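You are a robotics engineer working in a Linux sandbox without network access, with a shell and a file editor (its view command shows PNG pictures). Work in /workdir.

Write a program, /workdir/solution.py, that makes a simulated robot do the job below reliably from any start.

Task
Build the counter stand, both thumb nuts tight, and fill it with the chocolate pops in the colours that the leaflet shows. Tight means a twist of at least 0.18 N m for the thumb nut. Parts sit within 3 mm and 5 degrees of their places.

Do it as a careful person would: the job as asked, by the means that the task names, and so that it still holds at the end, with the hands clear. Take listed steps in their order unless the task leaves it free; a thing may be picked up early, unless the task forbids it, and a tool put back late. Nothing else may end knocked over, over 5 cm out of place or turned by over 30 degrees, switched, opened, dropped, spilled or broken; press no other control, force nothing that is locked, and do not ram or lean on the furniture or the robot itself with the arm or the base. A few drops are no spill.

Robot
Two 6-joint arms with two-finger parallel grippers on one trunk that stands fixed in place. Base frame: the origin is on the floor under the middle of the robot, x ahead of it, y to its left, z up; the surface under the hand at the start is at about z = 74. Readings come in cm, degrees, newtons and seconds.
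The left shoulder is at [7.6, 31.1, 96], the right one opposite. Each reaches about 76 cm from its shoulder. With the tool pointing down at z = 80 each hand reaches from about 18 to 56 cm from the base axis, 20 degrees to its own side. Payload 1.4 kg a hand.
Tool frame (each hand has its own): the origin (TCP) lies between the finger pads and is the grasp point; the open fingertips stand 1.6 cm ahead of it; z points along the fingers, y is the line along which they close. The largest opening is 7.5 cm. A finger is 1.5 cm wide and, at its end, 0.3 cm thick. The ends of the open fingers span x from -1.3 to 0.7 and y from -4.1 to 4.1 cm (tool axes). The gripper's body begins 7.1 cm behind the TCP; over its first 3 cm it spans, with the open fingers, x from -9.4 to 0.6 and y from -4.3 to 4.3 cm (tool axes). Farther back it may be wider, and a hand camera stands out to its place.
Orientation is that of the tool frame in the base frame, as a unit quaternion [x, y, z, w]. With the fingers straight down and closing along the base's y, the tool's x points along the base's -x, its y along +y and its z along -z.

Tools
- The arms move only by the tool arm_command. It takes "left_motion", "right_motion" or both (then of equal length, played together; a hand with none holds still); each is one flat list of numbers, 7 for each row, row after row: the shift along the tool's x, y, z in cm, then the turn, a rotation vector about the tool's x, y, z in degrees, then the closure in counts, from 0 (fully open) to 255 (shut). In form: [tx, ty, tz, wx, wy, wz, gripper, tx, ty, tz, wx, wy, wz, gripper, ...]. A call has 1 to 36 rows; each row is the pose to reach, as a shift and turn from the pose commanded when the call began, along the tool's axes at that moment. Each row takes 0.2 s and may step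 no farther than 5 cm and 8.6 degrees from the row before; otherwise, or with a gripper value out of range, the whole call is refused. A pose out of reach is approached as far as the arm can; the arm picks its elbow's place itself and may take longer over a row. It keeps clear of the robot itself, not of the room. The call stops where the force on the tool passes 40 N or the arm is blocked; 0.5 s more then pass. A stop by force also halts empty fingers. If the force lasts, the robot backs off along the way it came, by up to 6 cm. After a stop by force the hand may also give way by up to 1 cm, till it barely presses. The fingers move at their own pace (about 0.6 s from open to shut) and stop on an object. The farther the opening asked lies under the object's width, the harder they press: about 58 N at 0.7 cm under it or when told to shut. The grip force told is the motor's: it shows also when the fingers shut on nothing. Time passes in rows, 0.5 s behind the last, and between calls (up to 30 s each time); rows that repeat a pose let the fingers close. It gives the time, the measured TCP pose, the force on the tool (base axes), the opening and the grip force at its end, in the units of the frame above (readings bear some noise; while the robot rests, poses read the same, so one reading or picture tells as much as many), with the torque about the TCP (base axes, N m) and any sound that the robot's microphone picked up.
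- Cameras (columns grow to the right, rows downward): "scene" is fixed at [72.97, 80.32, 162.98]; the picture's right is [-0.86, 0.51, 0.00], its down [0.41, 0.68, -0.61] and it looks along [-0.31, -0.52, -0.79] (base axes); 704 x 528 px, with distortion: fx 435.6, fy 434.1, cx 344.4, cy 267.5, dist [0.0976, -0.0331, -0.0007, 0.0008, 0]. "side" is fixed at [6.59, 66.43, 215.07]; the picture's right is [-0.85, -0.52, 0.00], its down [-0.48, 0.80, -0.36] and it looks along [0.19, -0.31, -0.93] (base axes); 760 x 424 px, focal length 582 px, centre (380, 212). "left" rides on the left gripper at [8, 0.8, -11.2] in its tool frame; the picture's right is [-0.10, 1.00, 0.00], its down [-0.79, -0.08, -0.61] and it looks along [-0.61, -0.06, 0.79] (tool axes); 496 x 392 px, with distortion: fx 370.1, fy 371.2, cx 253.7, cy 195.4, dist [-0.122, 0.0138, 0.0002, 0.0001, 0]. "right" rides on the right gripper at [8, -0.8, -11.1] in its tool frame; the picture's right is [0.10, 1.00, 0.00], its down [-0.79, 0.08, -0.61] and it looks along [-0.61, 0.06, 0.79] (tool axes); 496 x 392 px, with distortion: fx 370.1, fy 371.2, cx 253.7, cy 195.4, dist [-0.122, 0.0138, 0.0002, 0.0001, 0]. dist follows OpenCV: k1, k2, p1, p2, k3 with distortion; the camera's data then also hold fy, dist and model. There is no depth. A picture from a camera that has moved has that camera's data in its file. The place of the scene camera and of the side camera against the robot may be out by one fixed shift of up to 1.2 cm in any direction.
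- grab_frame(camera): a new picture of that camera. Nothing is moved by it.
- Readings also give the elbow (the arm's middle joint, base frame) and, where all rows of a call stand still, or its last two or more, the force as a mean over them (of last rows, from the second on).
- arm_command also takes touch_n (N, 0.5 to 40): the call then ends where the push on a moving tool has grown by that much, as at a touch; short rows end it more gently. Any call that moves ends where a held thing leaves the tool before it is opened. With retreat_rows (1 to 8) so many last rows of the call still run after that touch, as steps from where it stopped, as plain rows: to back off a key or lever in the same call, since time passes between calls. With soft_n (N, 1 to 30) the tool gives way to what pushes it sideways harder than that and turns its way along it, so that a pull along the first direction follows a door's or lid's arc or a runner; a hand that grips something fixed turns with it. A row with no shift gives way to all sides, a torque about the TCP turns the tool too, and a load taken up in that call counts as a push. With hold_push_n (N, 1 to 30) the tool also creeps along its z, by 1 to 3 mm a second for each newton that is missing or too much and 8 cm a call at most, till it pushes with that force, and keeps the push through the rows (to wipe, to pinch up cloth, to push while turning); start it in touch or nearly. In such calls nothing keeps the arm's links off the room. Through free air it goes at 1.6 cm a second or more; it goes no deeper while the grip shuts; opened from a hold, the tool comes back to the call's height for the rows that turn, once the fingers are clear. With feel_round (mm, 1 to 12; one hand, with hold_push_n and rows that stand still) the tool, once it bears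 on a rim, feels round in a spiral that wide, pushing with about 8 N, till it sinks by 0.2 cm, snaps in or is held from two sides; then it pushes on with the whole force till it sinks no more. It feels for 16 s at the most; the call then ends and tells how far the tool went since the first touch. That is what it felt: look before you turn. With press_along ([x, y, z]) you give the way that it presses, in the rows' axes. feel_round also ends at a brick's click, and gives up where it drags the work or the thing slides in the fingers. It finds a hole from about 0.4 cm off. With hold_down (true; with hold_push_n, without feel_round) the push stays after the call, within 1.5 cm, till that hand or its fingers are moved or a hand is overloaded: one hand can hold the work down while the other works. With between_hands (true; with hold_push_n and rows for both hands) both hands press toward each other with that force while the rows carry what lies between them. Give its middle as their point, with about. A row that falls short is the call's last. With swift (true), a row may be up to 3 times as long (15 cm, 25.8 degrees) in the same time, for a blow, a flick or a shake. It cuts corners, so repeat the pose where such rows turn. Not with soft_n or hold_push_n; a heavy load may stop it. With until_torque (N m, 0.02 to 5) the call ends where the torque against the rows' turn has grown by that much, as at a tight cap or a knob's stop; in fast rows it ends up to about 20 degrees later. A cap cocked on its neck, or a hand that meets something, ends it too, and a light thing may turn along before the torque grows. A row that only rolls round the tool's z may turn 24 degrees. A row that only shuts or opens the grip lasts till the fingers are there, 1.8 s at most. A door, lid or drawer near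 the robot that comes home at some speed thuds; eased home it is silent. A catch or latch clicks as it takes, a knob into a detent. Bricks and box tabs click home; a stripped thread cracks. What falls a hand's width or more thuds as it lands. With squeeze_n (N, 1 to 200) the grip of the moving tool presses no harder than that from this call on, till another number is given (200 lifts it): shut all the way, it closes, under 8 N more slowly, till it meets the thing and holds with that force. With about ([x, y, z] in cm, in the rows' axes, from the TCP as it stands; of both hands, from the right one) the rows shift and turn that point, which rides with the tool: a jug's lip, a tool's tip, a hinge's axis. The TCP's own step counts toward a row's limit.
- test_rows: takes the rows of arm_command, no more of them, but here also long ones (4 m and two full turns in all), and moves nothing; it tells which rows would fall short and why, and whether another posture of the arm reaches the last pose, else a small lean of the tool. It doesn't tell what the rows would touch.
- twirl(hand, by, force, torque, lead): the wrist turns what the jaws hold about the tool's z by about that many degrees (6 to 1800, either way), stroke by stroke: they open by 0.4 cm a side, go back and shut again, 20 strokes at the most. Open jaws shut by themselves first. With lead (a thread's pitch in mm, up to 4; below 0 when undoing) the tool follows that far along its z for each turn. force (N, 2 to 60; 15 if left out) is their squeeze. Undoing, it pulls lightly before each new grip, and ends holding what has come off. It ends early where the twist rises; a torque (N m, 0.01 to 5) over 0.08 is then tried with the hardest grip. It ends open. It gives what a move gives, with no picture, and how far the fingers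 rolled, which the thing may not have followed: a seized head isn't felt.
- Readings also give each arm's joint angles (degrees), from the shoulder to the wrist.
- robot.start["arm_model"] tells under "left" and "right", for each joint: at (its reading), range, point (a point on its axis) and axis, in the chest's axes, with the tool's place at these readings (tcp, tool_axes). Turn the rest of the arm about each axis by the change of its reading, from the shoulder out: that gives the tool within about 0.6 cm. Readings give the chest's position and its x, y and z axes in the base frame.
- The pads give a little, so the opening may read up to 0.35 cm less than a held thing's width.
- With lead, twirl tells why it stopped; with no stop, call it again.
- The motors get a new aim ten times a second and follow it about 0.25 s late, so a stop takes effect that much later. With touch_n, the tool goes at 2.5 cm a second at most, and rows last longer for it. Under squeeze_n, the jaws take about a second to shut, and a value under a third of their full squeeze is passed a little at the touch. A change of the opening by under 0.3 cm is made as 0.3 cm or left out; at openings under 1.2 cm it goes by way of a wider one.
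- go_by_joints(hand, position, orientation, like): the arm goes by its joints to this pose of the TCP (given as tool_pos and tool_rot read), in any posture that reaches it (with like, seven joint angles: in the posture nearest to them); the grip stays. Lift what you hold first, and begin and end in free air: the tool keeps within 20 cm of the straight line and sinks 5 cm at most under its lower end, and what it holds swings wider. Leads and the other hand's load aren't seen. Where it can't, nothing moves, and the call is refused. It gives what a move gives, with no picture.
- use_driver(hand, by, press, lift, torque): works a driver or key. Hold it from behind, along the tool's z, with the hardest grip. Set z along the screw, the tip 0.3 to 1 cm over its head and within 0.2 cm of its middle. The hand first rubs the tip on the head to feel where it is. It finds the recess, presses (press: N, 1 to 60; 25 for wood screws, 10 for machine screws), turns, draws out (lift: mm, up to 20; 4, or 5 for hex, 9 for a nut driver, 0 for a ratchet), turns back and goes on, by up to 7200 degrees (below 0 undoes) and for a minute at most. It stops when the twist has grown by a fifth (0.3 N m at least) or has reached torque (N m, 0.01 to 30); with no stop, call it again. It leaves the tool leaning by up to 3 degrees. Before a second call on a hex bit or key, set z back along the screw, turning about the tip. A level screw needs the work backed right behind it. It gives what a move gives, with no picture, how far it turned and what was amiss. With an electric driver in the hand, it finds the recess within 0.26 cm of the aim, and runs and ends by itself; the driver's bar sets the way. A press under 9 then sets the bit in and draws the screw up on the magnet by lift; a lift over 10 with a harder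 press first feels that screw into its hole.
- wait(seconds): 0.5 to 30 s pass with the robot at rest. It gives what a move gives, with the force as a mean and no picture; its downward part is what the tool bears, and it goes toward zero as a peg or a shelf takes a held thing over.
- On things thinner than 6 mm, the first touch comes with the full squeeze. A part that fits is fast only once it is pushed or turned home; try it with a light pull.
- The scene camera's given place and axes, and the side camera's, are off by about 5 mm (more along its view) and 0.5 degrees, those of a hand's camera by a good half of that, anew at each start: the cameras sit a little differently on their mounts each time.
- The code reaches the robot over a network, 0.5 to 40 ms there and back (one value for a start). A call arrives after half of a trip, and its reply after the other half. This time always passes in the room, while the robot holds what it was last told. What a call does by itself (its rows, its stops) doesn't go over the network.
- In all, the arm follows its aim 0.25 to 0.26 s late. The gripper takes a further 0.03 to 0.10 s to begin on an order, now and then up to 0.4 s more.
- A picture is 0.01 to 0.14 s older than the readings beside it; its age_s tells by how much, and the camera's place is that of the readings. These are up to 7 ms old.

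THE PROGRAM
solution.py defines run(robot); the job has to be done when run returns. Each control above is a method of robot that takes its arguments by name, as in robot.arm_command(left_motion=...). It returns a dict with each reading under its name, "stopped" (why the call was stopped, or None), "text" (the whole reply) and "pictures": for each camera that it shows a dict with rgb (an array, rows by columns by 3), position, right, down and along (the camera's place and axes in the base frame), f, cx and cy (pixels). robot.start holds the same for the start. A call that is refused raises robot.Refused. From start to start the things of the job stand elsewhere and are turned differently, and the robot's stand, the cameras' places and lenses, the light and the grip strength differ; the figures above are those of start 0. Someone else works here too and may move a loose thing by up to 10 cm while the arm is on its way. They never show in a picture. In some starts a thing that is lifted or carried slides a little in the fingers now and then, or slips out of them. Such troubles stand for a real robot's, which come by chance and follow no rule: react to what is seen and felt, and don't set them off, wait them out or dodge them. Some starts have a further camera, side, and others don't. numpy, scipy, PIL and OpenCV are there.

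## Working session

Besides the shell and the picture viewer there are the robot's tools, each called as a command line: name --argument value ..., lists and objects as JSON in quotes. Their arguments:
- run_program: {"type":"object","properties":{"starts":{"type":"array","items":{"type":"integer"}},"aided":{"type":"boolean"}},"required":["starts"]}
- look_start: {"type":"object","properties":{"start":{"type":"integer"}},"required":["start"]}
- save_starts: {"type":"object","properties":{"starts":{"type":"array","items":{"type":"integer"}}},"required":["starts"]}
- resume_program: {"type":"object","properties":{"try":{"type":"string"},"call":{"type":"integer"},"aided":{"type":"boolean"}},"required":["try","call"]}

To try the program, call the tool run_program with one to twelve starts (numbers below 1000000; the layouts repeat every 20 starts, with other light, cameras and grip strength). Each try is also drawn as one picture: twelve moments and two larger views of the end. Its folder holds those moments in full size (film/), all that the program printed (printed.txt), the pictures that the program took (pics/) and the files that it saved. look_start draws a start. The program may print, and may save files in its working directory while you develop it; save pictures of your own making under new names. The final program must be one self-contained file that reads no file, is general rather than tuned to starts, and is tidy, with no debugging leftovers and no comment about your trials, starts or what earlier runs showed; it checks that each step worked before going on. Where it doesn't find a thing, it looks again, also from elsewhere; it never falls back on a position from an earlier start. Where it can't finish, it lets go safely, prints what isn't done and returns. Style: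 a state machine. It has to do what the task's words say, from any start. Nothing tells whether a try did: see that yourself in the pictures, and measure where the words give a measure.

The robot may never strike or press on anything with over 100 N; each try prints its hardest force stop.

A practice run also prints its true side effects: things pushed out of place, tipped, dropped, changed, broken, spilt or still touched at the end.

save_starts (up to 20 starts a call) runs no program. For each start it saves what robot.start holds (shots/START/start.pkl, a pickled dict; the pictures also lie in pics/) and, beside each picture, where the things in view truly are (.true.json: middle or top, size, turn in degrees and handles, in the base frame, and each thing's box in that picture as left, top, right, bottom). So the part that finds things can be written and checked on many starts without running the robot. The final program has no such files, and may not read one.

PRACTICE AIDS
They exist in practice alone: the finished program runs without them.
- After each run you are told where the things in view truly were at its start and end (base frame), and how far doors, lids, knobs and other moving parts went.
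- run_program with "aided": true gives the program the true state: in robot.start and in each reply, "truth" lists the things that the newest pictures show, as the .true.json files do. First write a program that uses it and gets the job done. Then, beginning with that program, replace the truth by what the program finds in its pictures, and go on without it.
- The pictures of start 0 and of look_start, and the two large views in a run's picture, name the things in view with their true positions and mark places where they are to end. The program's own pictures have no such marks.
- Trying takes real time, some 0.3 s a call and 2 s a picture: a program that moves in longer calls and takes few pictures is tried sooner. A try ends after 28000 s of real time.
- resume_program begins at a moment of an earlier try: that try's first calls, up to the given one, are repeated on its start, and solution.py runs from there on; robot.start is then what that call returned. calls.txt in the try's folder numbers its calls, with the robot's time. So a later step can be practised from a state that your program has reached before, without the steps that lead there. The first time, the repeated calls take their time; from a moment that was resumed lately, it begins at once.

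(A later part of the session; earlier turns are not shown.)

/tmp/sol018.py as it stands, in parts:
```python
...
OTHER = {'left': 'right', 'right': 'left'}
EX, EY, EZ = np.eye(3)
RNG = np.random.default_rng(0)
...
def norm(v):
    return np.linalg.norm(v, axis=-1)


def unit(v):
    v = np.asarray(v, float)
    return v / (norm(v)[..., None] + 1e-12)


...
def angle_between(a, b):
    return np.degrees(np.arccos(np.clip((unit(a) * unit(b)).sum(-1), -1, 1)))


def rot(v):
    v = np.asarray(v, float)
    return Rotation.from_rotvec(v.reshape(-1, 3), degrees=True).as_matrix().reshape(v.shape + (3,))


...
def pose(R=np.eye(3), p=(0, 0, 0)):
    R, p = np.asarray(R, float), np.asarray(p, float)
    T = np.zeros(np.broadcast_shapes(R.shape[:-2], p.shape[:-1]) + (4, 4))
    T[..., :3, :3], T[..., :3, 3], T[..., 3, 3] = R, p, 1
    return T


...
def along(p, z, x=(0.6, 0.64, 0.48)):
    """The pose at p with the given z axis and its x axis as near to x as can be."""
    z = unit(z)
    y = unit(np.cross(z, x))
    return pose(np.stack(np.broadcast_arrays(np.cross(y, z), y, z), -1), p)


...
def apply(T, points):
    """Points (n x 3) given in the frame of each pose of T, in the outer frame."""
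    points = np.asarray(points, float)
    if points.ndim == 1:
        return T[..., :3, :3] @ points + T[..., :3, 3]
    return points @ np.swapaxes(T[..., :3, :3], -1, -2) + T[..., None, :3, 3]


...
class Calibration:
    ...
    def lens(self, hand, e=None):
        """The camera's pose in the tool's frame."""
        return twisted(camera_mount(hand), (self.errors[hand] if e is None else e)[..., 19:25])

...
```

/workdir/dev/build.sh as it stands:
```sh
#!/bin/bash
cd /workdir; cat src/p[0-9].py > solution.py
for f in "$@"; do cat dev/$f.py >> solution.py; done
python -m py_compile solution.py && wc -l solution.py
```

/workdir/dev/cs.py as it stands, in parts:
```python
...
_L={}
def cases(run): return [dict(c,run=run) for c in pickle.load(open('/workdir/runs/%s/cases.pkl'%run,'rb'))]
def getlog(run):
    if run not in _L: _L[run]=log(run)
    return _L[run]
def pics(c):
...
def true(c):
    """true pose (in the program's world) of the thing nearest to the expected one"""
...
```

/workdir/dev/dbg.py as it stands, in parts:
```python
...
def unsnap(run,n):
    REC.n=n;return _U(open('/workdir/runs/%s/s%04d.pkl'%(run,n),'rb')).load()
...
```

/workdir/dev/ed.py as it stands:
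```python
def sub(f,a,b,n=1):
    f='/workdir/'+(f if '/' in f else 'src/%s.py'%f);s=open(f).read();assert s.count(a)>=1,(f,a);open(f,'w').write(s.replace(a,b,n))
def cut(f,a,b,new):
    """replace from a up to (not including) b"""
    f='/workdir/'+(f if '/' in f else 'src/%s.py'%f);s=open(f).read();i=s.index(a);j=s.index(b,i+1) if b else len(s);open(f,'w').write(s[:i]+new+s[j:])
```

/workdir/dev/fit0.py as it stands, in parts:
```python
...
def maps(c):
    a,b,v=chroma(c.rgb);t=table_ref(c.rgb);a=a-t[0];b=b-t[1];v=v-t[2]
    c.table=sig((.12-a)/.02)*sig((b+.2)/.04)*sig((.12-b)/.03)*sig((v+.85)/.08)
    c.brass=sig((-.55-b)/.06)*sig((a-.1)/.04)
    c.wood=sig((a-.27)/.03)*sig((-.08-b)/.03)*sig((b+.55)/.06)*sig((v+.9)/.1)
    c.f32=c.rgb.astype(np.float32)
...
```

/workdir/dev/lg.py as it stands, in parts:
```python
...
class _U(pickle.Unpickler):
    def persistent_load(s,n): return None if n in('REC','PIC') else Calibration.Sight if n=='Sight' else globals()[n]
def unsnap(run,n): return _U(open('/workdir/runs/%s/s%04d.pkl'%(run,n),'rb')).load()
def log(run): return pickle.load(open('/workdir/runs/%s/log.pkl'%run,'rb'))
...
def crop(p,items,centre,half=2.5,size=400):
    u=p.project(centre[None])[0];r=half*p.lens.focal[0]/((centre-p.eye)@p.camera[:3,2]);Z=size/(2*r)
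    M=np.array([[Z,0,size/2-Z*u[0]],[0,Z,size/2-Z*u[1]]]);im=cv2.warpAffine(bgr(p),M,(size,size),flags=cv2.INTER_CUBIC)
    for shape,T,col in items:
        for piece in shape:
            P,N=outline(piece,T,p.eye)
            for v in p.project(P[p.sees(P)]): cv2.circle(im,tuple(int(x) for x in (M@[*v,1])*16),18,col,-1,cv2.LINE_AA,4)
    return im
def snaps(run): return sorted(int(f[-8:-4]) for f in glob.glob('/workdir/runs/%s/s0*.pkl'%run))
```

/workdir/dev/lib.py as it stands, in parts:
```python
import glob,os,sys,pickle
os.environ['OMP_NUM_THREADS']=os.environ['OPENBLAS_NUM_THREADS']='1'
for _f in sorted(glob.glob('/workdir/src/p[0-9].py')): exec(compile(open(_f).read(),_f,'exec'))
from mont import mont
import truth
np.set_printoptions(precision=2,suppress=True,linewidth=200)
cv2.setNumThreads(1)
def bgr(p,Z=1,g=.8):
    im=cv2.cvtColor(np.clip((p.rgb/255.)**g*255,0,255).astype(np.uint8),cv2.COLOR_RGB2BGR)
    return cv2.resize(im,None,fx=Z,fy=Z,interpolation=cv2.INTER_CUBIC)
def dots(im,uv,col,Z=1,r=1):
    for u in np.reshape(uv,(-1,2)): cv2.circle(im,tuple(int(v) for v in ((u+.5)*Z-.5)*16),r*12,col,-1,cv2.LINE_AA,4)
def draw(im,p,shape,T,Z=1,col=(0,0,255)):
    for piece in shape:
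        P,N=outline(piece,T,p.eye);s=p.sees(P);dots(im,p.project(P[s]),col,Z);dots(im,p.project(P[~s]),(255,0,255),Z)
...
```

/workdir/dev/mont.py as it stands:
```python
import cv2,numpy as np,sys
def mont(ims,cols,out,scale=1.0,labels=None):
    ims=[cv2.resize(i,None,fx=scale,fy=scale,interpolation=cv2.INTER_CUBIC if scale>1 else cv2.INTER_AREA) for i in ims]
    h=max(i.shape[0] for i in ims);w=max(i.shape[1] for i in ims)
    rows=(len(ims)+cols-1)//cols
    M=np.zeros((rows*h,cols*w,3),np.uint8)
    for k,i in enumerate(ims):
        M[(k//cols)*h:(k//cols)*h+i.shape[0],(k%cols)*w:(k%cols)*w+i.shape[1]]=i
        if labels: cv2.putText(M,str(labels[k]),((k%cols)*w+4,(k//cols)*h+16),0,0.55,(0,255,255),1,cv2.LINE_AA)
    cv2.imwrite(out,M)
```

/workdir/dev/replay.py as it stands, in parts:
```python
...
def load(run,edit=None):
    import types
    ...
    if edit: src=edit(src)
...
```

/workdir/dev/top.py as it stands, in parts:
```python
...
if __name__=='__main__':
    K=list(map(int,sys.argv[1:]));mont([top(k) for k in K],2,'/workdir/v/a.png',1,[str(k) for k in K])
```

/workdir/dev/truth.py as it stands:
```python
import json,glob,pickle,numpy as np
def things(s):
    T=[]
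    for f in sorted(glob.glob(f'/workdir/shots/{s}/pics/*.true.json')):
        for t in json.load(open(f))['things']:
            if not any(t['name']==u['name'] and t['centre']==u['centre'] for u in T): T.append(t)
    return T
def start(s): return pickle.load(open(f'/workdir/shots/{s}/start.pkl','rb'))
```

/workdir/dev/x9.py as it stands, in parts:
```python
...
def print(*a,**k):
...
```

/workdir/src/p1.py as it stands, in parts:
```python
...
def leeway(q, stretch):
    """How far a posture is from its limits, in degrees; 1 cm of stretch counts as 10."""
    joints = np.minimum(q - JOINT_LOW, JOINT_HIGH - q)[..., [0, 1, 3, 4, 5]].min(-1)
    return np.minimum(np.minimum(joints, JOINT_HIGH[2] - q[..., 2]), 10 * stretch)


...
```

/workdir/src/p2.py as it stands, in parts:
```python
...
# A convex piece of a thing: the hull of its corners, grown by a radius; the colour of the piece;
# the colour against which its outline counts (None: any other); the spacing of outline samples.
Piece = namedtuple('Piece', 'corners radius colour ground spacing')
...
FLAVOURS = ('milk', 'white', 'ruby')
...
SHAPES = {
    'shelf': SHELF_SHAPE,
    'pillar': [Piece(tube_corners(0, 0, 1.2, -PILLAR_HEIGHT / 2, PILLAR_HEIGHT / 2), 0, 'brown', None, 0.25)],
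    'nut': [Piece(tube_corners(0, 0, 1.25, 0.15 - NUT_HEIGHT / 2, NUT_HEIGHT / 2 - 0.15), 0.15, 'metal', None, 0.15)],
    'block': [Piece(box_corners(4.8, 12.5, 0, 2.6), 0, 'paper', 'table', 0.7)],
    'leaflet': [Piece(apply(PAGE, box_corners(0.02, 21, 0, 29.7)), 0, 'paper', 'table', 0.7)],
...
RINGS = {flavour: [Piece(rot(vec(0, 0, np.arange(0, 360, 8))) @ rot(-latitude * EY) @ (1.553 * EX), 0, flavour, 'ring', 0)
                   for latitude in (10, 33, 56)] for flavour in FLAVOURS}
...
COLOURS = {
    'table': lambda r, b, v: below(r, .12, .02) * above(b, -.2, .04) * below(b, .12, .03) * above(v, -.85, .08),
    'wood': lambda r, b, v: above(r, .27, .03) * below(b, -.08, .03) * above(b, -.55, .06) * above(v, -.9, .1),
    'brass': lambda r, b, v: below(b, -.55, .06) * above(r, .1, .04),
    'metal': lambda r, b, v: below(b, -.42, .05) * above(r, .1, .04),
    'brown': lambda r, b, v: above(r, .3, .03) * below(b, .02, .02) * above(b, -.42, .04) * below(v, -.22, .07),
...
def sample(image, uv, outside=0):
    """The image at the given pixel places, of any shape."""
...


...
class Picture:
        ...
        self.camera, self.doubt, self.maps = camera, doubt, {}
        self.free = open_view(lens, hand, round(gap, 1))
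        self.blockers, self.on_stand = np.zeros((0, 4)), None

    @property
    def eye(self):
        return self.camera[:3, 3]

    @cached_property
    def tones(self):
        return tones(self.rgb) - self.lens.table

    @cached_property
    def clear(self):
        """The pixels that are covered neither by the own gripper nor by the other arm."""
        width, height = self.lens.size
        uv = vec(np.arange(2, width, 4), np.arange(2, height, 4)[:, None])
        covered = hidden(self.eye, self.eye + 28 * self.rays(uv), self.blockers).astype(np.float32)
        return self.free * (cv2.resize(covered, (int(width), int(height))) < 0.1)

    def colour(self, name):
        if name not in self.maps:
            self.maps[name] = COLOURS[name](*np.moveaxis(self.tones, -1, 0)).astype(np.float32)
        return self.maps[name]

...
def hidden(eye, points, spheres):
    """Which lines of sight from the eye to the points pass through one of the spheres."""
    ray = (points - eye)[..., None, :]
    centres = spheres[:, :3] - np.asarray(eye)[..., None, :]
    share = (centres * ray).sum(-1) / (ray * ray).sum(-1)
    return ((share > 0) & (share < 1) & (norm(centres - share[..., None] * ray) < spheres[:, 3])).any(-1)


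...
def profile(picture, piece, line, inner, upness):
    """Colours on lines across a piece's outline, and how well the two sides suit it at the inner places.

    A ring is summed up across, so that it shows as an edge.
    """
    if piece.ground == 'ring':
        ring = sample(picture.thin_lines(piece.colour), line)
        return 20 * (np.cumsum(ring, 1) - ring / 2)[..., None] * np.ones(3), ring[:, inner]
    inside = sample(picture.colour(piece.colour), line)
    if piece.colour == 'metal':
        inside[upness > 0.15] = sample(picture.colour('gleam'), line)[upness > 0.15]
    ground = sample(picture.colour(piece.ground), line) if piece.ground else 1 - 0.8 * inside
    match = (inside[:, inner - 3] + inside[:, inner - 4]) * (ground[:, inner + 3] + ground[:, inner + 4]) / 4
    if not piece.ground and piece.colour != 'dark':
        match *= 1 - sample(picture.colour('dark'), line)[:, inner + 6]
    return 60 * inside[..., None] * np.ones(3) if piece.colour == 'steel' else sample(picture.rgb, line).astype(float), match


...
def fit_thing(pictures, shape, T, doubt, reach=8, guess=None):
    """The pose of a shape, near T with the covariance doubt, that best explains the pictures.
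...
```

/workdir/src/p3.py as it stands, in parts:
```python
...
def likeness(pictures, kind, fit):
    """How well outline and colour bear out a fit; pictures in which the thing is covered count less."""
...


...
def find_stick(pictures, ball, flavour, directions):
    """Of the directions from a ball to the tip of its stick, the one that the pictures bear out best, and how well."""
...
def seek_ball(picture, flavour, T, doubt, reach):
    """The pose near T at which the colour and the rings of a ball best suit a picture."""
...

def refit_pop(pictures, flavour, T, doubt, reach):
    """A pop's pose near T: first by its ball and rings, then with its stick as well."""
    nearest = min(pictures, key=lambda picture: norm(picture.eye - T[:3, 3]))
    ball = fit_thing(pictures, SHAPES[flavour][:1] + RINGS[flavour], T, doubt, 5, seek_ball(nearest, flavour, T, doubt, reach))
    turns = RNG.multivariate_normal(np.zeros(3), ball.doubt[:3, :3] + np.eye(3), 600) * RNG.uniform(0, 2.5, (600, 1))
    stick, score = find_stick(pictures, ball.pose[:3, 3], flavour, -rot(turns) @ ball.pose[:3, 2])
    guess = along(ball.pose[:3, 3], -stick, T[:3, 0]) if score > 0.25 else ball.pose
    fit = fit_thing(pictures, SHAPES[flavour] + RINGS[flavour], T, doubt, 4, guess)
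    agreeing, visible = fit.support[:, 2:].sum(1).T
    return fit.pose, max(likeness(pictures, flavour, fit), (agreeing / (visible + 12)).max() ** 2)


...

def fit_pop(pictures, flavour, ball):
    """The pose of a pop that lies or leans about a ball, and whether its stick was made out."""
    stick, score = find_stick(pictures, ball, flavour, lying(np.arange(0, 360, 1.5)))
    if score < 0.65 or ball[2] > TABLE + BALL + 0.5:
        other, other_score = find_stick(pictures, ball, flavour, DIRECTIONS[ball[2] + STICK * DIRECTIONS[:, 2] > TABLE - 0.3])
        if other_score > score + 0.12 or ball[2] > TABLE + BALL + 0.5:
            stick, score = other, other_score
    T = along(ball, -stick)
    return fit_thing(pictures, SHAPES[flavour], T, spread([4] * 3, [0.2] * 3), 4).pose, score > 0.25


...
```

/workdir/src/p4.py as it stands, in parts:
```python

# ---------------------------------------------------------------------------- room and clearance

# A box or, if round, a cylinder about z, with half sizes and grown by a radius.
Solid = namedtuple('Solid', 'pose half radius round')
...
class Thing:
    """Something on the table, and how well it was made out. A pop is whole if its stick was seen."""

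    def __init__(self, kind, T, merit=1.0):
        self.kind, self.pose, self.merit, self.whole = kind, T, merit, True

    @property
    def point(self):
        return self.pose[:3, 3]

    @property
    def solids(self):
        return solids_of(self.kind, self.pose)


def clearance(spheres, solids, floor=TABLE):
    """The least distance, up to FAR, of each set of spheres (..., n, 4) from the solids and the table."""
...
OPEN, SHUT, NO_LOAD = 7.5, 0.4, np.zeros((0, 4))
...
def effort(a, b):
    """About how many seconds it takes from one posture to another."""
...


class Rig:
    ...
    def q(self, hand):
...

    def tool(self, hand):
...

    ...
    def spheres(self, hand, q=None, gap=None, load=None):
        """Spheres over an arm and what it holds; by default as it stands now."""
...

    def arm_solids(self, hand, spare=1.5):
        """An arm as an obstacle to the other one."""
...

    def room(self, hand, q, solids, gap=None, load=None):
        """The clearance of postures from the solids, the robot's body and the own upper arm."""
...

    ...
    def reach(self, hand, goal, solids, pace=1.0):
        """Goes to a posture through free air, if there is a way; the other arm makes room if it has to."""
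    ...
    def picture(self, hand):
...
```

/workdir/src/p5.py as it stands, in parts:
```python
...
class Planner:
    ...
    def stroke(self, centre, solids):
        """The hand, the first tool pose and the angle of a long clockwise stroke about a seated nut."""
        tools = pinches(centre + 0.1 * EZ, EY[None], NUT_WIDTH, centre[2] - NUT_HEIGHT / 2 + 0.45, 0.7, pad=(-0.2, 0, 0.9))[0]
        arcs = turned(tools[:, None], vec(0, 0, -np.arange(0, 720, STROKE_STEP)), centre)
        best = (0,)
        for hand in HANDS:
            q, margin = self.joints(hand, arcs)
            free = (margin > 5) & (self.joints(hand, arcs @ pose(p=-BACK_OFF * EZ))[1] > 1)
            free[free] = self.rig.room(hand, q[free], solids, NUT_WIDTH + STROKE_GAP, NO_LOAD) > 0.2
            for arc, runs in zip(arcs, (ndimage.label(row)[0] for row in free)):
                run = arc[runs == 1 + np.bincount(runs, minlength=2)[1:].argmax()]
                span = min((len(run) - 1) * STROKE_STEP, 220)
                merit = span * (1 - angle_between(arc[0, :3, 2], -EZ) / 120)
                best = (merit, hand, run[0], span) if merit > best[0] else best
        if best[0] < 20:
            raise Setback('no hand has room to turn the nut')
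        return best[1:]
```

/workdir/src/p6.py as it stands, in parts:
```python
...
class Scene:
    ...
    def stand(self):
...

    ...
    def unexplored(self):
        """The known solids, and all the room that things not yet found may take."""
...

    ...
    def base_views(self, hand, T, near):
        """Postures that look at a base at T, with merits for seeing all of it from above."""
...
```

```bash
cd /workdir/dev; sed -n '/^def clearance/,/^def finger_spheres/p' ../src/p4.py | grep -v '^$' | head -60; awk -F'[[ ]' '$2>=1164 && $2<=1176' ../runs/021_start141/dbg.txt | grep -v ' cam ' | cut -c1-170; cat > tmp.py <<'E'
from cs import *
for run,n in (('021_start126',978),('021_start132',1042)):
    j=unsnap(run,n);L=getlog(run);j.rig.reply=L[n+2][2];sc=j.scene;rig=j.rig
    h=OTHER[j.hands.hold.hand];print(h,rig.tool(h)[:3,3],rig.tool(OTHER[h])[:3,3],sc.stand[:3,3])
    P,M=sc.base_views(h,sc.stand,40);M=10*M-effort(rig.q(h),P);R=P[np.argsort(-M)][:600]
    print(len(P),(rig.room(h,R,sc.unexplored())>1.5).sum(),(rig.room(h,R,sc.unexplored()+rig.arm_solids(OTHER[h],3))>1.5).sum(),rig.room(h,rig.q(h)[None],sc.unexplored()))
E
python tmp.py
```

```text
def clearance(spheres, solids, floor=TABLE):
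    """The least distance, up to FAR, of each set of spheres (..., n, 4) from the solids and the table."""
    rows = spheres.reshape(-1, 4)
    least = np.minimum(rows[:, 2] - rows[:, 3] - floor, FAR)
    low, high = rows[:, :3].T - rows[:, 3] - FAR, rows[:, :3].T + rows[:, 3] + FAR
    lowest, highest = low.min(1, initial=np.inf), high.max(1, initial=-np.inf)
    for solid in solids:
        centre, extent = solid.pose[:3, 3], np.abs(solid.pose[:3, :3]) @ solid.half + solid.radius
        if (centre + extent < lowest).any() or (centre - extent > highest).any():
            continue
        near = np.flatnonzero(low[2] < centre[2] + extent[2])
        for axis in (1, 0):
            near = near[(low[axis, near] < centre[axis] + extent[axis]) & (high[axis, near] > centre[axis] - extent[axis])]
        local = np.abs((rows[near, :3] - centre) @ solid.pose[:3, :3])
        out = vec(norm(local[:, :2]), local[:, 2]) - solid.half[1:] if solid.round else local - solid.half
        distance = norm(np.maximum(out, 0)) + np.minimum(out.max(1), 0) - solid.radius - rows[near, 3]
        least[near] = np.minimum(least[near], distance)
    return least.reshape(spheres.shape[:-1]).min(-1)
def distance(point, solids):
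    return clearance(np.append(point, 0)[None], solids, 0)
def in_sight(eyes, points, solids, spare=0.2):
    """Which eyes (n x 3) have a free line to which points (m x 3)."""
    steps = np.array([0.8, 1.3, 1.9, 2.6, 3.4, 4.3, 5.3, 6.4, 7.6, 9, 10.5, 12, 14, 16, 18, 20, 23, 26])
    lines = eyes[:, None] - points
    probes = points[:, None] + unit(lines)[:, :, None] * np.minimum(steps, norm(lines)[..., None])[..., None]
    return clearance(np.concatenate([probes, np.full(probes.shape[:-1] + (1,), spare)], -1), solids, 0) > 0
def place_spheres(T, spheres):
    centres = apply(T, spheres[:, :3])
    return np.concatenate([centres, np.broadcast_to(spheres[:, 3:], centres.shape[:-1] + (1,))], -1)
def finger_spheres(gap):
[1164 1801s]  refit ruby [ 1.65 -4.92  0.   -0.54 -0.2   0.04] 0.75
[1164 1801s] SEEN ruby [-0.55 -0.18  0.04] tilt 5.2 0.75 True TRUE (array([-4.51, -0.14,  6.7 ]), 5, 88.0)
[1164 1801s] STATE pick ('white', -4.2, 5.4)
[1164 1801s] PLAN white [61.81 11.1  75.6 ] left 44.99 relay w 3.00 tilt 22 18
[1165 1808s]   gap left (np.float64(4.3),) 4.30 0.10
[1169 1818s]  refit white [ 0.25 -0.26 -0.48 -0.07 -0.16  0.09] 0.76
[1171 1819s]   slide left aim-now [-0.14  0.3  -0.26  0.56 -1.59 -5.48] at [61.08 12.79 81.89] F [ 0.  0. -1.]
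[1172 1820s]   slide left aim-now [-0.1   0.21 -0.19  0.39 -1.11 -3.84] at [61.08 12.78 81.89] F [-1.  0.  0.]
[1173 1821s]   slide left aim-now [-0.1   0.21 -0.19  0.39 -1.11 -3.84] at [61.08 12.78 81.89] F [-1.  0. -1.]
[1174 1824s]   gap left (0, 5) 0.02 0.00
[1174 1824s] PRINT pick: the fingers did not close on the white
[1174 1824s] STATE recover ('white', -4.2, 5.4)
[1175 1825s]   gap left (0.8200000000000001,) 0.82 0.00
[1176 1827s]   slide left aim-now [-0.08  0.26 -0.05  0.44 -0.61 -2.2 ] at [60.56 13.38 89.05] F [-0. -0. -1.]Traceback (most recent call last):
  File "/workdir/dev/tmp.py", line 3, in <module>
    j=unsnap(run,n);L=getlog(run);j.rig.reply=L[n+2][2];sc=j.scene;rig=j.rig
  File "/workdir/dev/lg.py", line 5, in unsnap
    def unsnap(run,n): return _U(open('/workdir/runs/%s/s%04d.pkl'%(run,n),'rb')).load()
                              ~~~~~~~~~~~~~~~~~~~~~~~~~~~~~~~~~~~~~~~~~~~~~~~~~~~~~~~~^^
AttributeError: Can't get attribute 'Refused' on <module '__main__' from '/workdir/dev/tmp.py'>
```

```bash
cd /workdir/dev; sed -i "s/def persistent_load(s,n): return None if n in('REC','PIC')/def find_class(s,m,n): return ValueError if n=='Refused' else super().find_class(m,n)\n    def persistent_load(s,n): return None if n in('REC','PIC')/" lg.py; cat >> tmp.py <<'E'
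L=getlog('021_start141')
for n in range(1166,1174):
    r=L[n][2]
    if 'left_tool_pos' in r: print(n,L[n][0],[ (k,len(v)//7) for k,v in L[n][1].items() if 'motion' in k],r['left_joint angles'],r['left_tool_pos'],r['right_tool_pos'],r['right_joint angles'],r['clock'],r['stopped'])
print([l for l in L[1170][2]['text'].splitlines() if not l.startswith(('left_','right_','chest'))])
print([l for l in L[1171][2]['text'].splitlines() if not l.startswith(('left_','right_','chest'))])
j=unsnap('021_start141',1164);rig=j.rig;rig.reply=L[1171][2]
A,B=rig.spheres('left'),rig.spheres('right');D=norm(A[:,None,:3]-B[:,:3])-A[:,None,3]-B[:,3];i,k=np.unravel_index(D.argmin(),D.shape);print(D.min(),i,k,A[i],B[k],clearance(A,rig.arm_solids('right'),0))
E
python tmp.py
```

```text
right [ 19.76 -49.32 107.19] [38.61  4.69 81.68] [47.14 29.34 74.  ]
105 87 0 [3.]
right [ 19.26 -50.42 108.25] [ 39.2  -17.85  82.08] [48.92 29.72 74.  ]
90 85 0 [3.]
1166 arm_command [('left_motion', 36)] [7.8, 68.8, 0.0, 37.1, 60.2, 71.4, 97.8] [61.83, 12.86, 83.63] [42.46, 12.78, 86.56] [64.7, 54.5, 0.0, 73.7, 25.8, 134.1, -99.4] 1815.5 None
1167 arm_command [('left_motion', 2)] [8.2, 70.6, 0.0, 36.0, 62.4, 71.3, 101.4] [61.15, 12.51, 82.27] [42.46, 12.78, 86.56] [64.7, 54.5, 0.0, 73.7, 25.8, 134.1, -99.4] 1816.5 None
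1168 wait [] [8.2, 70.6, 0.0, 36.0, 62.4, 71.3, 101.4] [61.15, 12.51, 82.28] [42.46, 12.78, 86.57] [64.7, 54.5, 0.0, 73.7, 25.8, 134.1, -99.4] 1817.5 None
1170 arm_command [('left_motion', 8)] [8.3, 70.7, 0.0, 37.0, 61.8, 71.3, 101.5] [60.94, 12.47, 81.79] [42.45, 12.78, 86.57] [64.7, 54.5, 0.0, 73.7, 25.9, 134.1, -99.4] 1818.6 None
1171 arm_command [('left_motion', 7)] [8.3, 70.6, 0.0, 37.0, 61.8, 71.3, 101.4] [60.96, 12.5, 81.83] [42.45, 12.78, 86.57] [64.7, 54.5, 0.0, 73.7, 25.9, 134.1, -99.4] 1819.3 None
1172 arm_command [('left_motion', 6)] [8.3, 70.6, 0.0, 37.0, 61.8, 71.3, 101.4] [60.96, 12.49, 81.83] [42.45, 12.78, 86.57] [64.7, 54.5, 0.0, 73.7, 25.9, 134.1, -99.4] 1820.0 None
1173 arm_command [('left_motion', 6)] [8.3, 70.6, 0.0, 37.0, 61.8, 71.3, 101.4] [60.96, 12.49, 81.83] [42.45, 12.78, 86.57] [64.7, 54.5, 0.0, 73.7, 25.9, 134.1, -99.4] 1820.8 None
['clock: 1818.6', 'left hand out of reach, approached as far as the arm can: row 2 (row 2: the arm would meet the other arm; short by 0.7 cm and 0.0 degrees)', "left joints allow a turn about the tool's z of: [0.0, -10.0]"]
['clock: 1819.3', 'left hand out of reach, approached as far as the arm can: row 1 (row 1: the arm would meet the other arm; short by 0.4 cm and 0.0 degrees)', "left joints allow a turn about the tool's z of: [0.0, -10.0]"]
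2.5507400948303616 3 10 [ 30.36  26.47 104.03   4.8 ] [28.96 18.6  96.26  3.8 ] 1.0507400948303616
```

```bash
cd /workdir/dev; cat > tmp.py <<'E'
from cs import *
import os,re
for run in sorted(glob.glob('/workdir/runs/02[01]_start*'))+sorted(glob.glob('/workdir/runs/019_start*')):
    run=os.path.basename(run)
    try: L=log(run);S=snaps(run)
    except Exception: continue
    last=-9
    for n,(name,k,r) in enumerate(L):
        m=re.search(r'(left|right) hand out of reach.*',r.get('text',''))
        if m:
          if n>last+3:
            s=[x for x in S if x<=n];h=m.group(1)
            try:
                j=unsnap(run,s[-1] if s else S[0]);rig=j.rig;rig.reply=r
                A,B=rig.spheres(h,load=NO_LOAD),rig.spheres(OTHER[h],load=NO_LOAD);D=norm(A[:,None,:3]-B[:,:3])-A[:,None,3]-B[:,3];i,kk=np.unravel_index(D.argmin(),D.shape);d='%.1f %d %d'%(D.min(),i,kk)
            except Exception as e: d=str(e)[:30]
            st=[l for l in open('/workdir/runs/%s/dbg.txt'%run) if 'STATE' in l and int(l[1:].split()[0])<n]
            print(run[:3]+run[-4:],n,st[-1].split()[3] if st else '',len(k.get(h+'_motion',[]))//7,m.group(0)[m.group(0).index(':')+2:][:120],d)
          last=n
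E
python tmp.py | cut -c1-200 | head -50
```

```text
021t129 385 screw 7 row 3 (row 3: joint 4 at its end (1 is at the shoulder); short by 0.8 cm and 1.0 degrees) 48.5 0 3
021t129 393 recover 9 row 2 (row 2: joint 4 at its end (1 is at the shoulder); short by 2.1 cm and 5.0 degrees) 47.5 1 3
021t139 860 pick 12 row 3 (row 3: the arm would meet the robot's body; short by 0.2 cm and 3.0 degrees) 49.2 92 68
021t139 904 pick 9 row 4 (row 4: joint 6 at its end (1 is at the shoulder); short by 0.5 cm and 3.0 degrees) 11.1 3 10
021t141 747 pick 30 row 30 (row 30: the arm would meet the robot's body; short by 0.5 cm and 1.0 degrees) 11.7 10 0
021t141 1170 pick 8 row 2 (row 2: the arm would meet the other arm; short by 0.7 cm and 0.0 degrees) 2.5 3 10
021t142 301 recover 19 row 9 (row 9: joint 4 at its end (1 is at the shoulder); short by 0.5 cm and 0.0 degrees) 6.7 3 10
021t142 312 recover 17 row 10 (row 10: joint 4 at its end (1 is at the shoulder); short by 0.4 cm and 0.0 degrees) 10.1 92 15
021t142 351 recover 17 row 6 (row 6: joint 4 at its end (1 is at the shoulder); short by 0.4 cm and 0.0 degrees) 14.6 92 15
019t101 842 screw 36 row 6 (row 6: joint 6 at its end (1 is at the shoulder); short by 0.2 cm and 8.0 degrees) 47.4 1 3
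019t101 1284 screw 36 row 7 (row 7: joint 6 at its end (1 is at the shoulder); short by 0.2 cm and 5.0 degrees) 47.3 1 3
019t123 1144 screw 36 row 7 (row 7: joint 6 at its end (1 is at the shoulder); short by 0.2 cm and 8.0 degrees) 49.2 0 3
019t123 1545 screw 30 row 3 (row 3: joint 4 at its end (1 is at the shoulder); short by 0.2 cm and 3.0 degrees) 49.2 0 3
019t123 1551 screw 30 row 3 (row 3: joint 4 at its end (1 is at the shoulder); short by 0.1 cm and 6.0 degrees) 49.2 0 3
019t123 1561 screw 30 row 3 (row 3: joint 4 at its end (1 is at the shoulder); short by 0.2 cm and 3.0 degrees) 49.2 0 3
019t123 1577 screw 30 row 3 (row 3: joint 4 at its end (1 is at the shoulder); short by 0.1 cm and 6.0 degrees) 49.2 0 3
019t123 1607 screw 36 row 2 (row 2: joint 4 at its end (1 is at the shoulder); short by 0.1 cm and 4.0 degrees) 49.2 0 3
```

```bash
cd /workdir/dev; cp -r ../src /tmp/src_021; cat > tmp.py <<'E'
from ed import *
sub('p1',"JOINT_HIGH[2] - q[..., 2]), 10 * stretch)","JOINT_HIGH[2] - q[..., 2]), 10 * stretch - 3)")
sub('p1','''"""How far a posture is from its limits, in degrees; 1 cm of stretch counts as 10."""''','''"""How far a posture is from its limits, in degrees; 1 cm of stretch counts as 10, and a straight arm as beyond."""''')
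sub('p5',"free = (margin > 5) &","free = (margin > 7) &")
cut('p2',"    @cached_property\n    def tones","    @cached_property\n    def clear",'''    @property
    @lru_cache(maxsize=8)
    def tones(self):
        return tones(self.rgb) - self.lens.table

''')
sub('p2',"return self.free * (cv2.resize(covered, (int(width), int(height))) < 0.1)","return (self.free * (cv2.resize(covered, (int(width), int(height))) < 0.1)).astype(np.uint8)")
sub('p2','''COLOURS[name](*np.moveaxis(self.tones, -1, 0)).astype(np.float32)
        return self.maps[name]''','''(200 * COLOURS[name](*np.moveaxis(self.tones, -1, 0)) + 0.5).astype(np.uint8)
        return self.maps[name] * np.float32(1 / 200)''')
cut('p2',"    ray = (points - eye)[..., None, :]","\n\n# ------",'''    ray, centres = points - eye, spheres[:, :3]
    ahead = ray @ centres.T - (ray * eye).sum(-1)[..., None]
    share = ahead / (ray * ray).sum(-1)[..., None]
    aside = norm(centres - eye[..., None, :]) ** 2 - share * ahead
    return ((share > 0) & (share < 1) & (aside < spheres[:, 3] ** 2)).any(-1)
''')
sub('p2','''    ground = sample(picture.colour(piece.ground), line) if piece.ground else 1 - 0.8 * inside
    match = (inside[:, inner - 3] + inside[:, inner - 4]) * (ground[:, inner + 3] + ground[:, inner + 4]) / 4
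    if not piece.ground and piece.colour != 'dark':''','''    ground = sample(picture.colour(piece.ground), line) if piece.ground in COLOURS else 1 - 0.8 * inside
    match = (inside[:, inner - 3] + inside[:, inner - 4]) * (ground[:, inner + 3] + ground[:, inner + 4]) / 4
    if piece.ground == 'any':
        match = 0.3 + 0.7 * match
    if piece.ground not in COLOURS and piece.colour != 'dark':''')
sub('p2',"# the colour against which its outline counts (None: any other); the spacing of outline samples.","# the colour against which its outline counts (None: any other; 'any': even where its own colour is\n# lost in shade); the spacing of outline samples.")
cut('p3','def refit_pop','def fit_pop','''def borne_out(fit, pieces, spare=12):
    """The share of some pieces' visible outline that was found, in the picture that shows them best."""
    agreeing, visible = fit.support[:, pieces].sum(1).T
    return (agreeing / (visible + spare)).max()


def refit_pop(pictures, flavour, T, doubt, reach):
    """A pop's pose near T: first by its ball and rings, then with its stick as well."""
    nearest = min(pictures, key=lambda picture: norm(picture.eye - T[:3, 3]))
    head = [SHAPES[flavour][0]._replace(ground='any')] + RINGS[flavour]
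    ball = fit_thing(pictures, head, T, doubt, 5, seek_ball(nearest, flavour, T, doubt, reach))
    turns = RNG.multivariate_normal(np.zeros(3), ball.doubt[:3, :3] + np.eye(3), 600) * RNG.uniform(0, 2.5, (600, 1))
    stick, score = find_stick(pictures, ball.pose[:3, 3], flavour, -rot(turns) @ ball.pose[:3, 2])
    guess = along(ball.pose[:3, 3], -stick, T[:3, 0]) if score > 0.25 else ball.pose
    fit = fit_thing(pictures, head + SHAPES[flavour][1:], T, doubt, 4, guess)
    return fit.pose, max(likeness(pictures, flavour, fit), borne_out(fit, [1, 2, 3]) ** 2,
                         borne_out(fit, [0], 4) * borne_out(fit, [4]))


def refit(pictures, kind, T, doubt, reach):
    """The pose of a thing that is expected near T, and how well the pictures bear it out."""
    if kind in FLAVOURS:
        return refit_pop(pictures, kind, T, doubt, reach)
    fit = fit_thing(pictures, SHAPES[kind], T, doubt, reach)
    return fit.pose, max(likeness(pictures, kind, fit), borne_out(fit, slice(1, None)) ** 2)


''')
E
python tmp.py; cat lib.py | head -20; cat > c2.py <<'E'
"""c2.py tag runs: refit all recorded cases, store errors"""
from cs import *
import cs,time,os
out=[]
for run in sys.argv[2:]:
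  last=None
  try: C=cases(run)
  except Exception: continue
  for c in C:
    if c['n']==last or c['kind'] not in FLAVOURS+('shelf',): continue
    last=c['n'];w=c['who'][0]+('2' if len(c['pics'])>1 else '1');P=pics(c);t=true(c)
    T,m=refit(P,c['kind'],c['T'],c['doubt'],c['reach'])
    pop=c['kind'] in FLAVOURS
    def err(T): return np.append(apply(T,-2.95*EZ*pop)-t[0],angle_between(T[:3,2],EZ)-t[1]) if t else np.full(4,np.nan)
    eyes=[p.eye for p in P]
    out.append(dict(run=run,n=c['n'],w=w,who=c['who'],kind=c['kind'],m0=c['result'][1],e0=err(c['result'][0]),m=m,e=err(T),T=T,T0=c['result'][0],eyes=eyes,prior=err(c['T'])))
  cs._L.clear()
pickle.dump(out,open('/tmp/c2_%s.pkl'%sys.argv[1],'wb'))
E
./build.sh; cd ../runs; A=$(ls -d 021_start1[23]*); B=$(ls -d 021_start14* 020_start1[23]*); cd ../dev; time (python c2.py a $A & python c2.py b $B; wait)
```

```text
import glob,os,sys,pickle
os.environ['OMP_NUM_THREADS']=os.environ['OPENBLAS_NUM_THREADS']='1'
for _f in sorted(glob.glob('/workdir/src/p[0-9].py')): exec(compile(open(_f).read(),_f,'exec'))
from mont import mont
import truth
np.set_printoptions(precision=2,suppress=True,linewidth=200)
cv2.setNumThreads(1)
def bgr(p,Z=1,g=.8):
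    im=cv2.cvtColor(np.clip((p.rgb/255.)**g*255,0,255).astype(np.uint8),cv2.COLOR_RGB2BGR)
    return cv2.resize(im,None,fx=Z,fy=Z,interpolation=cv2.INTER_CUBIC)
def dots(im,uv,col,Z=1,r=1):
    for u in np.reshape(uv,(-1,2)): cv2.circle(im,tuple(int(v) for v in ((u+.5)*Z-.5)*16),r*12,col,-1,cv2.LINE_AA,4)
def draw(im,p,shape,T,Z=1,col=(0,0,255)):
    for piece in shape:
        P,N=outline(piece,T,p.eye);s=p.sees(P);dots(im,p.project(P[s]),col,Z);dots(im,p.project(P[~s]),(255,0,255),Z)
def rd(r,h): return pose(Rotation.from_quat(r[h+'_tool_rot']).as_matrix(),r[h+'_tool_pos'])
2414 solution.py
real	0m38.843s
user	0m53.034s
sys	0m1.269s
```

```bash
cd /workdir/dev; cat > c3.py <<'E'
from lib import *
O=[o for t in sys.argv[1:] for o in pickle.load(open('/tmp/c2_%s.pkl'%t,'rb'))]
for pop in (1,0):
  for w in sorted({o['w'] for o in O}):
    S=[o for o in O if o['w']==w and (o['kind']!='shelf')==pop and np.isfinite(o['e']).all()]
    if not S: continue
    for m,e in (('m0','e0'),('m','e')):
        M=np.array([o[m] for o in S]);E=np.array([o[e] for o in S]);E[:,2]+=0.85*(not pop)
        print('pop' if pop else 'shelf',w,len(S),m,'merit',np.percentile(M,[0,2,10,50]),'xy',np.percentile(norm(E[:,:2]),[50,90,98,100]),'z',np.percentile(abs(E[:,2]),[50,90,100]),'tilt',np.percentile(abs(E[:,3]),[50,90,100]))
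for o in O:
    if o['m']<.3: print(o['run'][-3:],o['n'],o['w'],o['kind'],'%.2f %.2f'%(o['m0'],o['m']),o['e'])
S=[o for o in O if o['w']=='measure2' and o['kind']!='shelf' and np.isfinite(o['e']).all()]
R=[]
for o in S:
    b=o['T'][:3,3];w,own=o['eyes'][0]-b,o['eyes'][1]-b
    R.append((angle_between(own,o['T'][:3,2]),abs(np.cross(unit(w*[1,1,0]),unit(own*[1,1,0]))[2]),norm(o['e'][:2]),abs(o['e'][3])))
R=np.array(R)
for a,b in ((0,12),(12,20),(20,28),(28,40),(40,60),(60,180)):
  for lo,hi in ((0,.6),(.6,1.1)):
    s=R[(R[:,0]>=a)&(R[:,0]<b)&(R[:,1]>=lo)&(R[:,1]<hi)]
    if len(s): print(a,b,lo,len(s),np.percentile(s[:,2],[50,90,100]),np.percentile(s[:,3],[50,90,100]))
E
python c3.py a b
```

```text
pop find_again1 88 m0 merit [0.2  0.24 0.36 0.63] xy [0.31 0.64 0.86 1.04] z [0.23 0.71 0.89] tilt [ 1.37  2.94 15.69]
pop find_again1 88 m merit [0.2  0.31 0.5  0.64] xy [0.33 0.65 0.88 1.01] z [0.24 0.71 0.9 ] tilt [ 1.26  2.85 16.76]
pop measure1 96 m0 merit [0.02 0.05 0.09 0.56] xy [0.3  0.66 0.96 0.98] z [0.18 0.6  1.02] tilt [ 1.47  3.97 20.29]
pop measure1 96 m merit [0.37 0.45 0.52 0.59] xy [0.32 0.66 1.06 1.38] z [0.19 0.58 1.01] tilt [1.16 3.35 9.95]
pop measure2 171 m0 merit [0.13 0.26 0.4  0.66] xy [0.11 0.24 0.32 0.9 ] z [0.07 0.14 0.45] tilt [0.46 1.71 8.7 ]
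pop measure2 171 m merit [0.39 0.43 0.53 0.66] xy [0.11 0.26 0.39 0.61] z [0.07 0.16 0.61] tilt [0.46 2.13 8.8 ]
pop seen_at2 66 m0 merit [0.01 0.03 0.58 0.72] xy [0.1  0.29 2.08 2.13] z [0.08 0.21 4.05] tilt [ 0.58  2.23 74.37]
pop seen_at2 66 m merit [0.02 0.03 0.56 0.72] xy [0.1  0.32 1.96 2.37] z [0.08 0.2  4.06] tilt [ 0.55  2.66 75.01]
shelf find_again1 12 m0 merit [0.43 0.44 0.49 0.53] xy [0.11 0.18 0.22 0.23] z [0.06 0.12 0.18] tilt [0.28 0.45 0.6 ]
shelf find_again1 12 m merit [0.53 0.55 0.63 0.7 ] xy [0.11 0.18 0.22 0.23] z [0.06 0.12 0.17] tilt [0.27 0.43 0.6 ]
shelf measure1 12 m0 merit [0.17 0.22 0.42 0.51] xy [0.16 0.22 0.3  0.32] z [0.19 0.25 0.26] tilt [0.53 0.82 0.93]
shelf measure1 12 m merit [0.44 0.45 0.5  0.56] xy [0.16 0.22 0.29 0.31] z [0.18 0.24 0.27] tilt [0.54 0.84 0.94]
shelf measure2 13 m0 merit [0.1  0.11 0.15 0.28] xy [0.09 0.13 0.18 0.19] z [0.05 0.07 0.08] tilt [0.15 0.49 0.61]
shelf measure2 13 m merit [0.35 0.36 0.38 0.51] xy [0.09 0.13 0.18 0.19] z [0.05 0.07 0.07] tilt [0.18 0.48 0.58]
shelf seen_at2 14 m0 merit [0.13 0.15 0.21 0.34] xy [0.1  0.12 0.13 0.13] z [0.06 0.09 0.13] tilt [0.2  0.97 1.95]
shelf seen_at2 14 m merit [0.42 0.45 0.57 0.69] xy [0.1  0.13 0.13 0.13] z [0.06 0.09 0.13] tilt [0.2  0.95 1.95]
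126 796 find_again1 milk 0.22 0.26 [  0.71   0.47  -0.62 -16.76]
134 154 find_again1 milk 0.20 0.20 [0.3  0.11 0.66 0.36]
141 891 seen_at2 milk 0.01 0.03 [ -2.07  -0.37   3.5  -72.4 ]
141 895 seen_at2 milk 0.02 0.02 [ -1.58  -0.37   4.06 -65.9 ]
141 898 seen_at2 milk 0.03 0.04 [ -2.34  -0.36   2.98 -75.01]
141 901 seen_at2 milk 0.05 0.08 [ -0.84  -0.12   3.77 -68.72]
0 12 0 6 [0.21 0.27 0.3 ] [1.73 2.33 2.69]
0 12 0.6 9 [0.15 0.27 0.3 ] [0.85 2.17 2.34]
12 20 0 5 [0.09 0.19 0.25] [0.53 1.99 2.48]
12 20 0.6 21 [0.16 0.32 0.56] [0.72 3.81 8.51]
20 28 0 4 [0.16 0.21 0.21] [0.63 1.07 1.17]
20 28 0.6 29 [0.12 0.25 0.42] [0.68 2.69 4.74]
28 40 0 6 [0.08 0.11 0.12] [0.36 1.46 1.81]
28 40 0.6 17 [0.11 0.16 0.2 ] [0.39 1.25 2.12]
40 60 0.6 15 [0.11 0.19 0.32] [0.45 0.98 3.08]
60 180 0 10 [0.08 0.19 0.2 ] [0.41 0.95 2.15]
60 180 0.6 49 [0.11 0.23 0.61] [0.32 0.74 8.8 ]
```

```bash
cd /workdir/dev; cat > c4.py <<'E'
from cs import *
O=[o for t in sys.argv[2:] for o in pickle.load(open('/tmp/c2_%s.pkl'%t,'rb'))]
S=[o for o in O if o['kind']!='shelf' and np.isfinite(o['e']).all() and eval(sys.argv[1])][:12];ims=[]
for o in S:
    c=[c for c in cases(o['run']) if c['n']==o['n']][0];P=pics(c)
    print(o['run'][-3:],o['n'],o['who'][1],'%.2f %.2f'%(o['m0'],o['m']),'prior',o['prior'],'old',o['e0'],'new',o['e'])
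    for p in P:
        im=crop(p,[(SHAPES[c['kind']],o['T0'],(255,255,0)),(SHAPES[c['kind']],o['T'],(0,0,255))],apply(o['T'],-3*EZ),5.5,300);cv2.putText(im,'%s %d'%(o['run'][-3:],c['n']),(3,14),0,.5,(0,255,255));ims.append(im)
mont(ims,6,'/workdir/v/a.png',1)
E
python c4.py "o['w']=='measure2' and (norm(o['e'][:2])>.3 or abs(o['e'][3])>4)" a b
```

```text
120 889 line_up 0.70 0.70 prior [-0.1  -0.12 -0.14 -2.03] old [-0.02 -0.01  0.05  0.34] new [-0.28  0.1  -0.57  1.61]
134 741 line_up 0.53 0.57 prior [-0.22 -0.23 -0.27  0.32] old [ 0.14 -0.06 -0.    0.41] new [ 0.42 -0.44  0.09  8.8 ]
141 701 line_up 0.70 0.70 prior [-0.23 -0.11  0.02 -1.64] old [-0.24 -0.2  -0.   -0.66] new [-0.25 -0.27 -0.03  0.46]
141 738 in_socket 0.69 0.69 prior [-0.04 -0.07 -0.13 -1.15] old [-0.2  -0.1  -0.05  1.54] new [-0.24 -0.21 -0.09  3.05]
141 761 line_up 0.63 0.63 prior [-0.08 -0.25 -0.03 -1.45] old [-0.25 -0.16  0.11 -0.44] new [-0.26 -0.16  0.11 -0.45]
141 846 line_up 0.67 0.67 prior [0.04 0.22 0.14 0.45] old [ 0.02  0.33 -0.01  4.34] new [0.01 0.32 0.09 3.87]
141 851 line_up 0.67 0.57 prior [ 0.07  0.3  -0.07 -3.77] old [ 0.03  0.16 -0.41 -1.93] new [-0.17 -0.54  0.07  8.51]
141 864 in_socket 0.62 0.62 prior [ 0.07  0.05 -0.41 -2.64] old [ 0.03  0.41 -0.33 -1.71] new [ 0.05  0.42 -0.09 -2.53]
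141 868 line_up 0.62 0.64 prior [ 0.11  0.41 -0.26 -0.76] old [ 0.06  0.38 -0.09 -3.25] new [ 0.05  0.4   0.01 -3.34]
141 1099 line_up 0.66 0.60 prior [-0.07  0.04  0.11  0.48] old [-0.04  0.14 -0.1   1.81] new [-0.16 -0.29 -0.05  4.74]
143 744 line_up 0.66 0.67 prior [ 0.04  0.02  0.08 -1.58] old [-0.06 -0.2   0.11  1.43] new [-0.06 -0.32  0.07  3.08]
```

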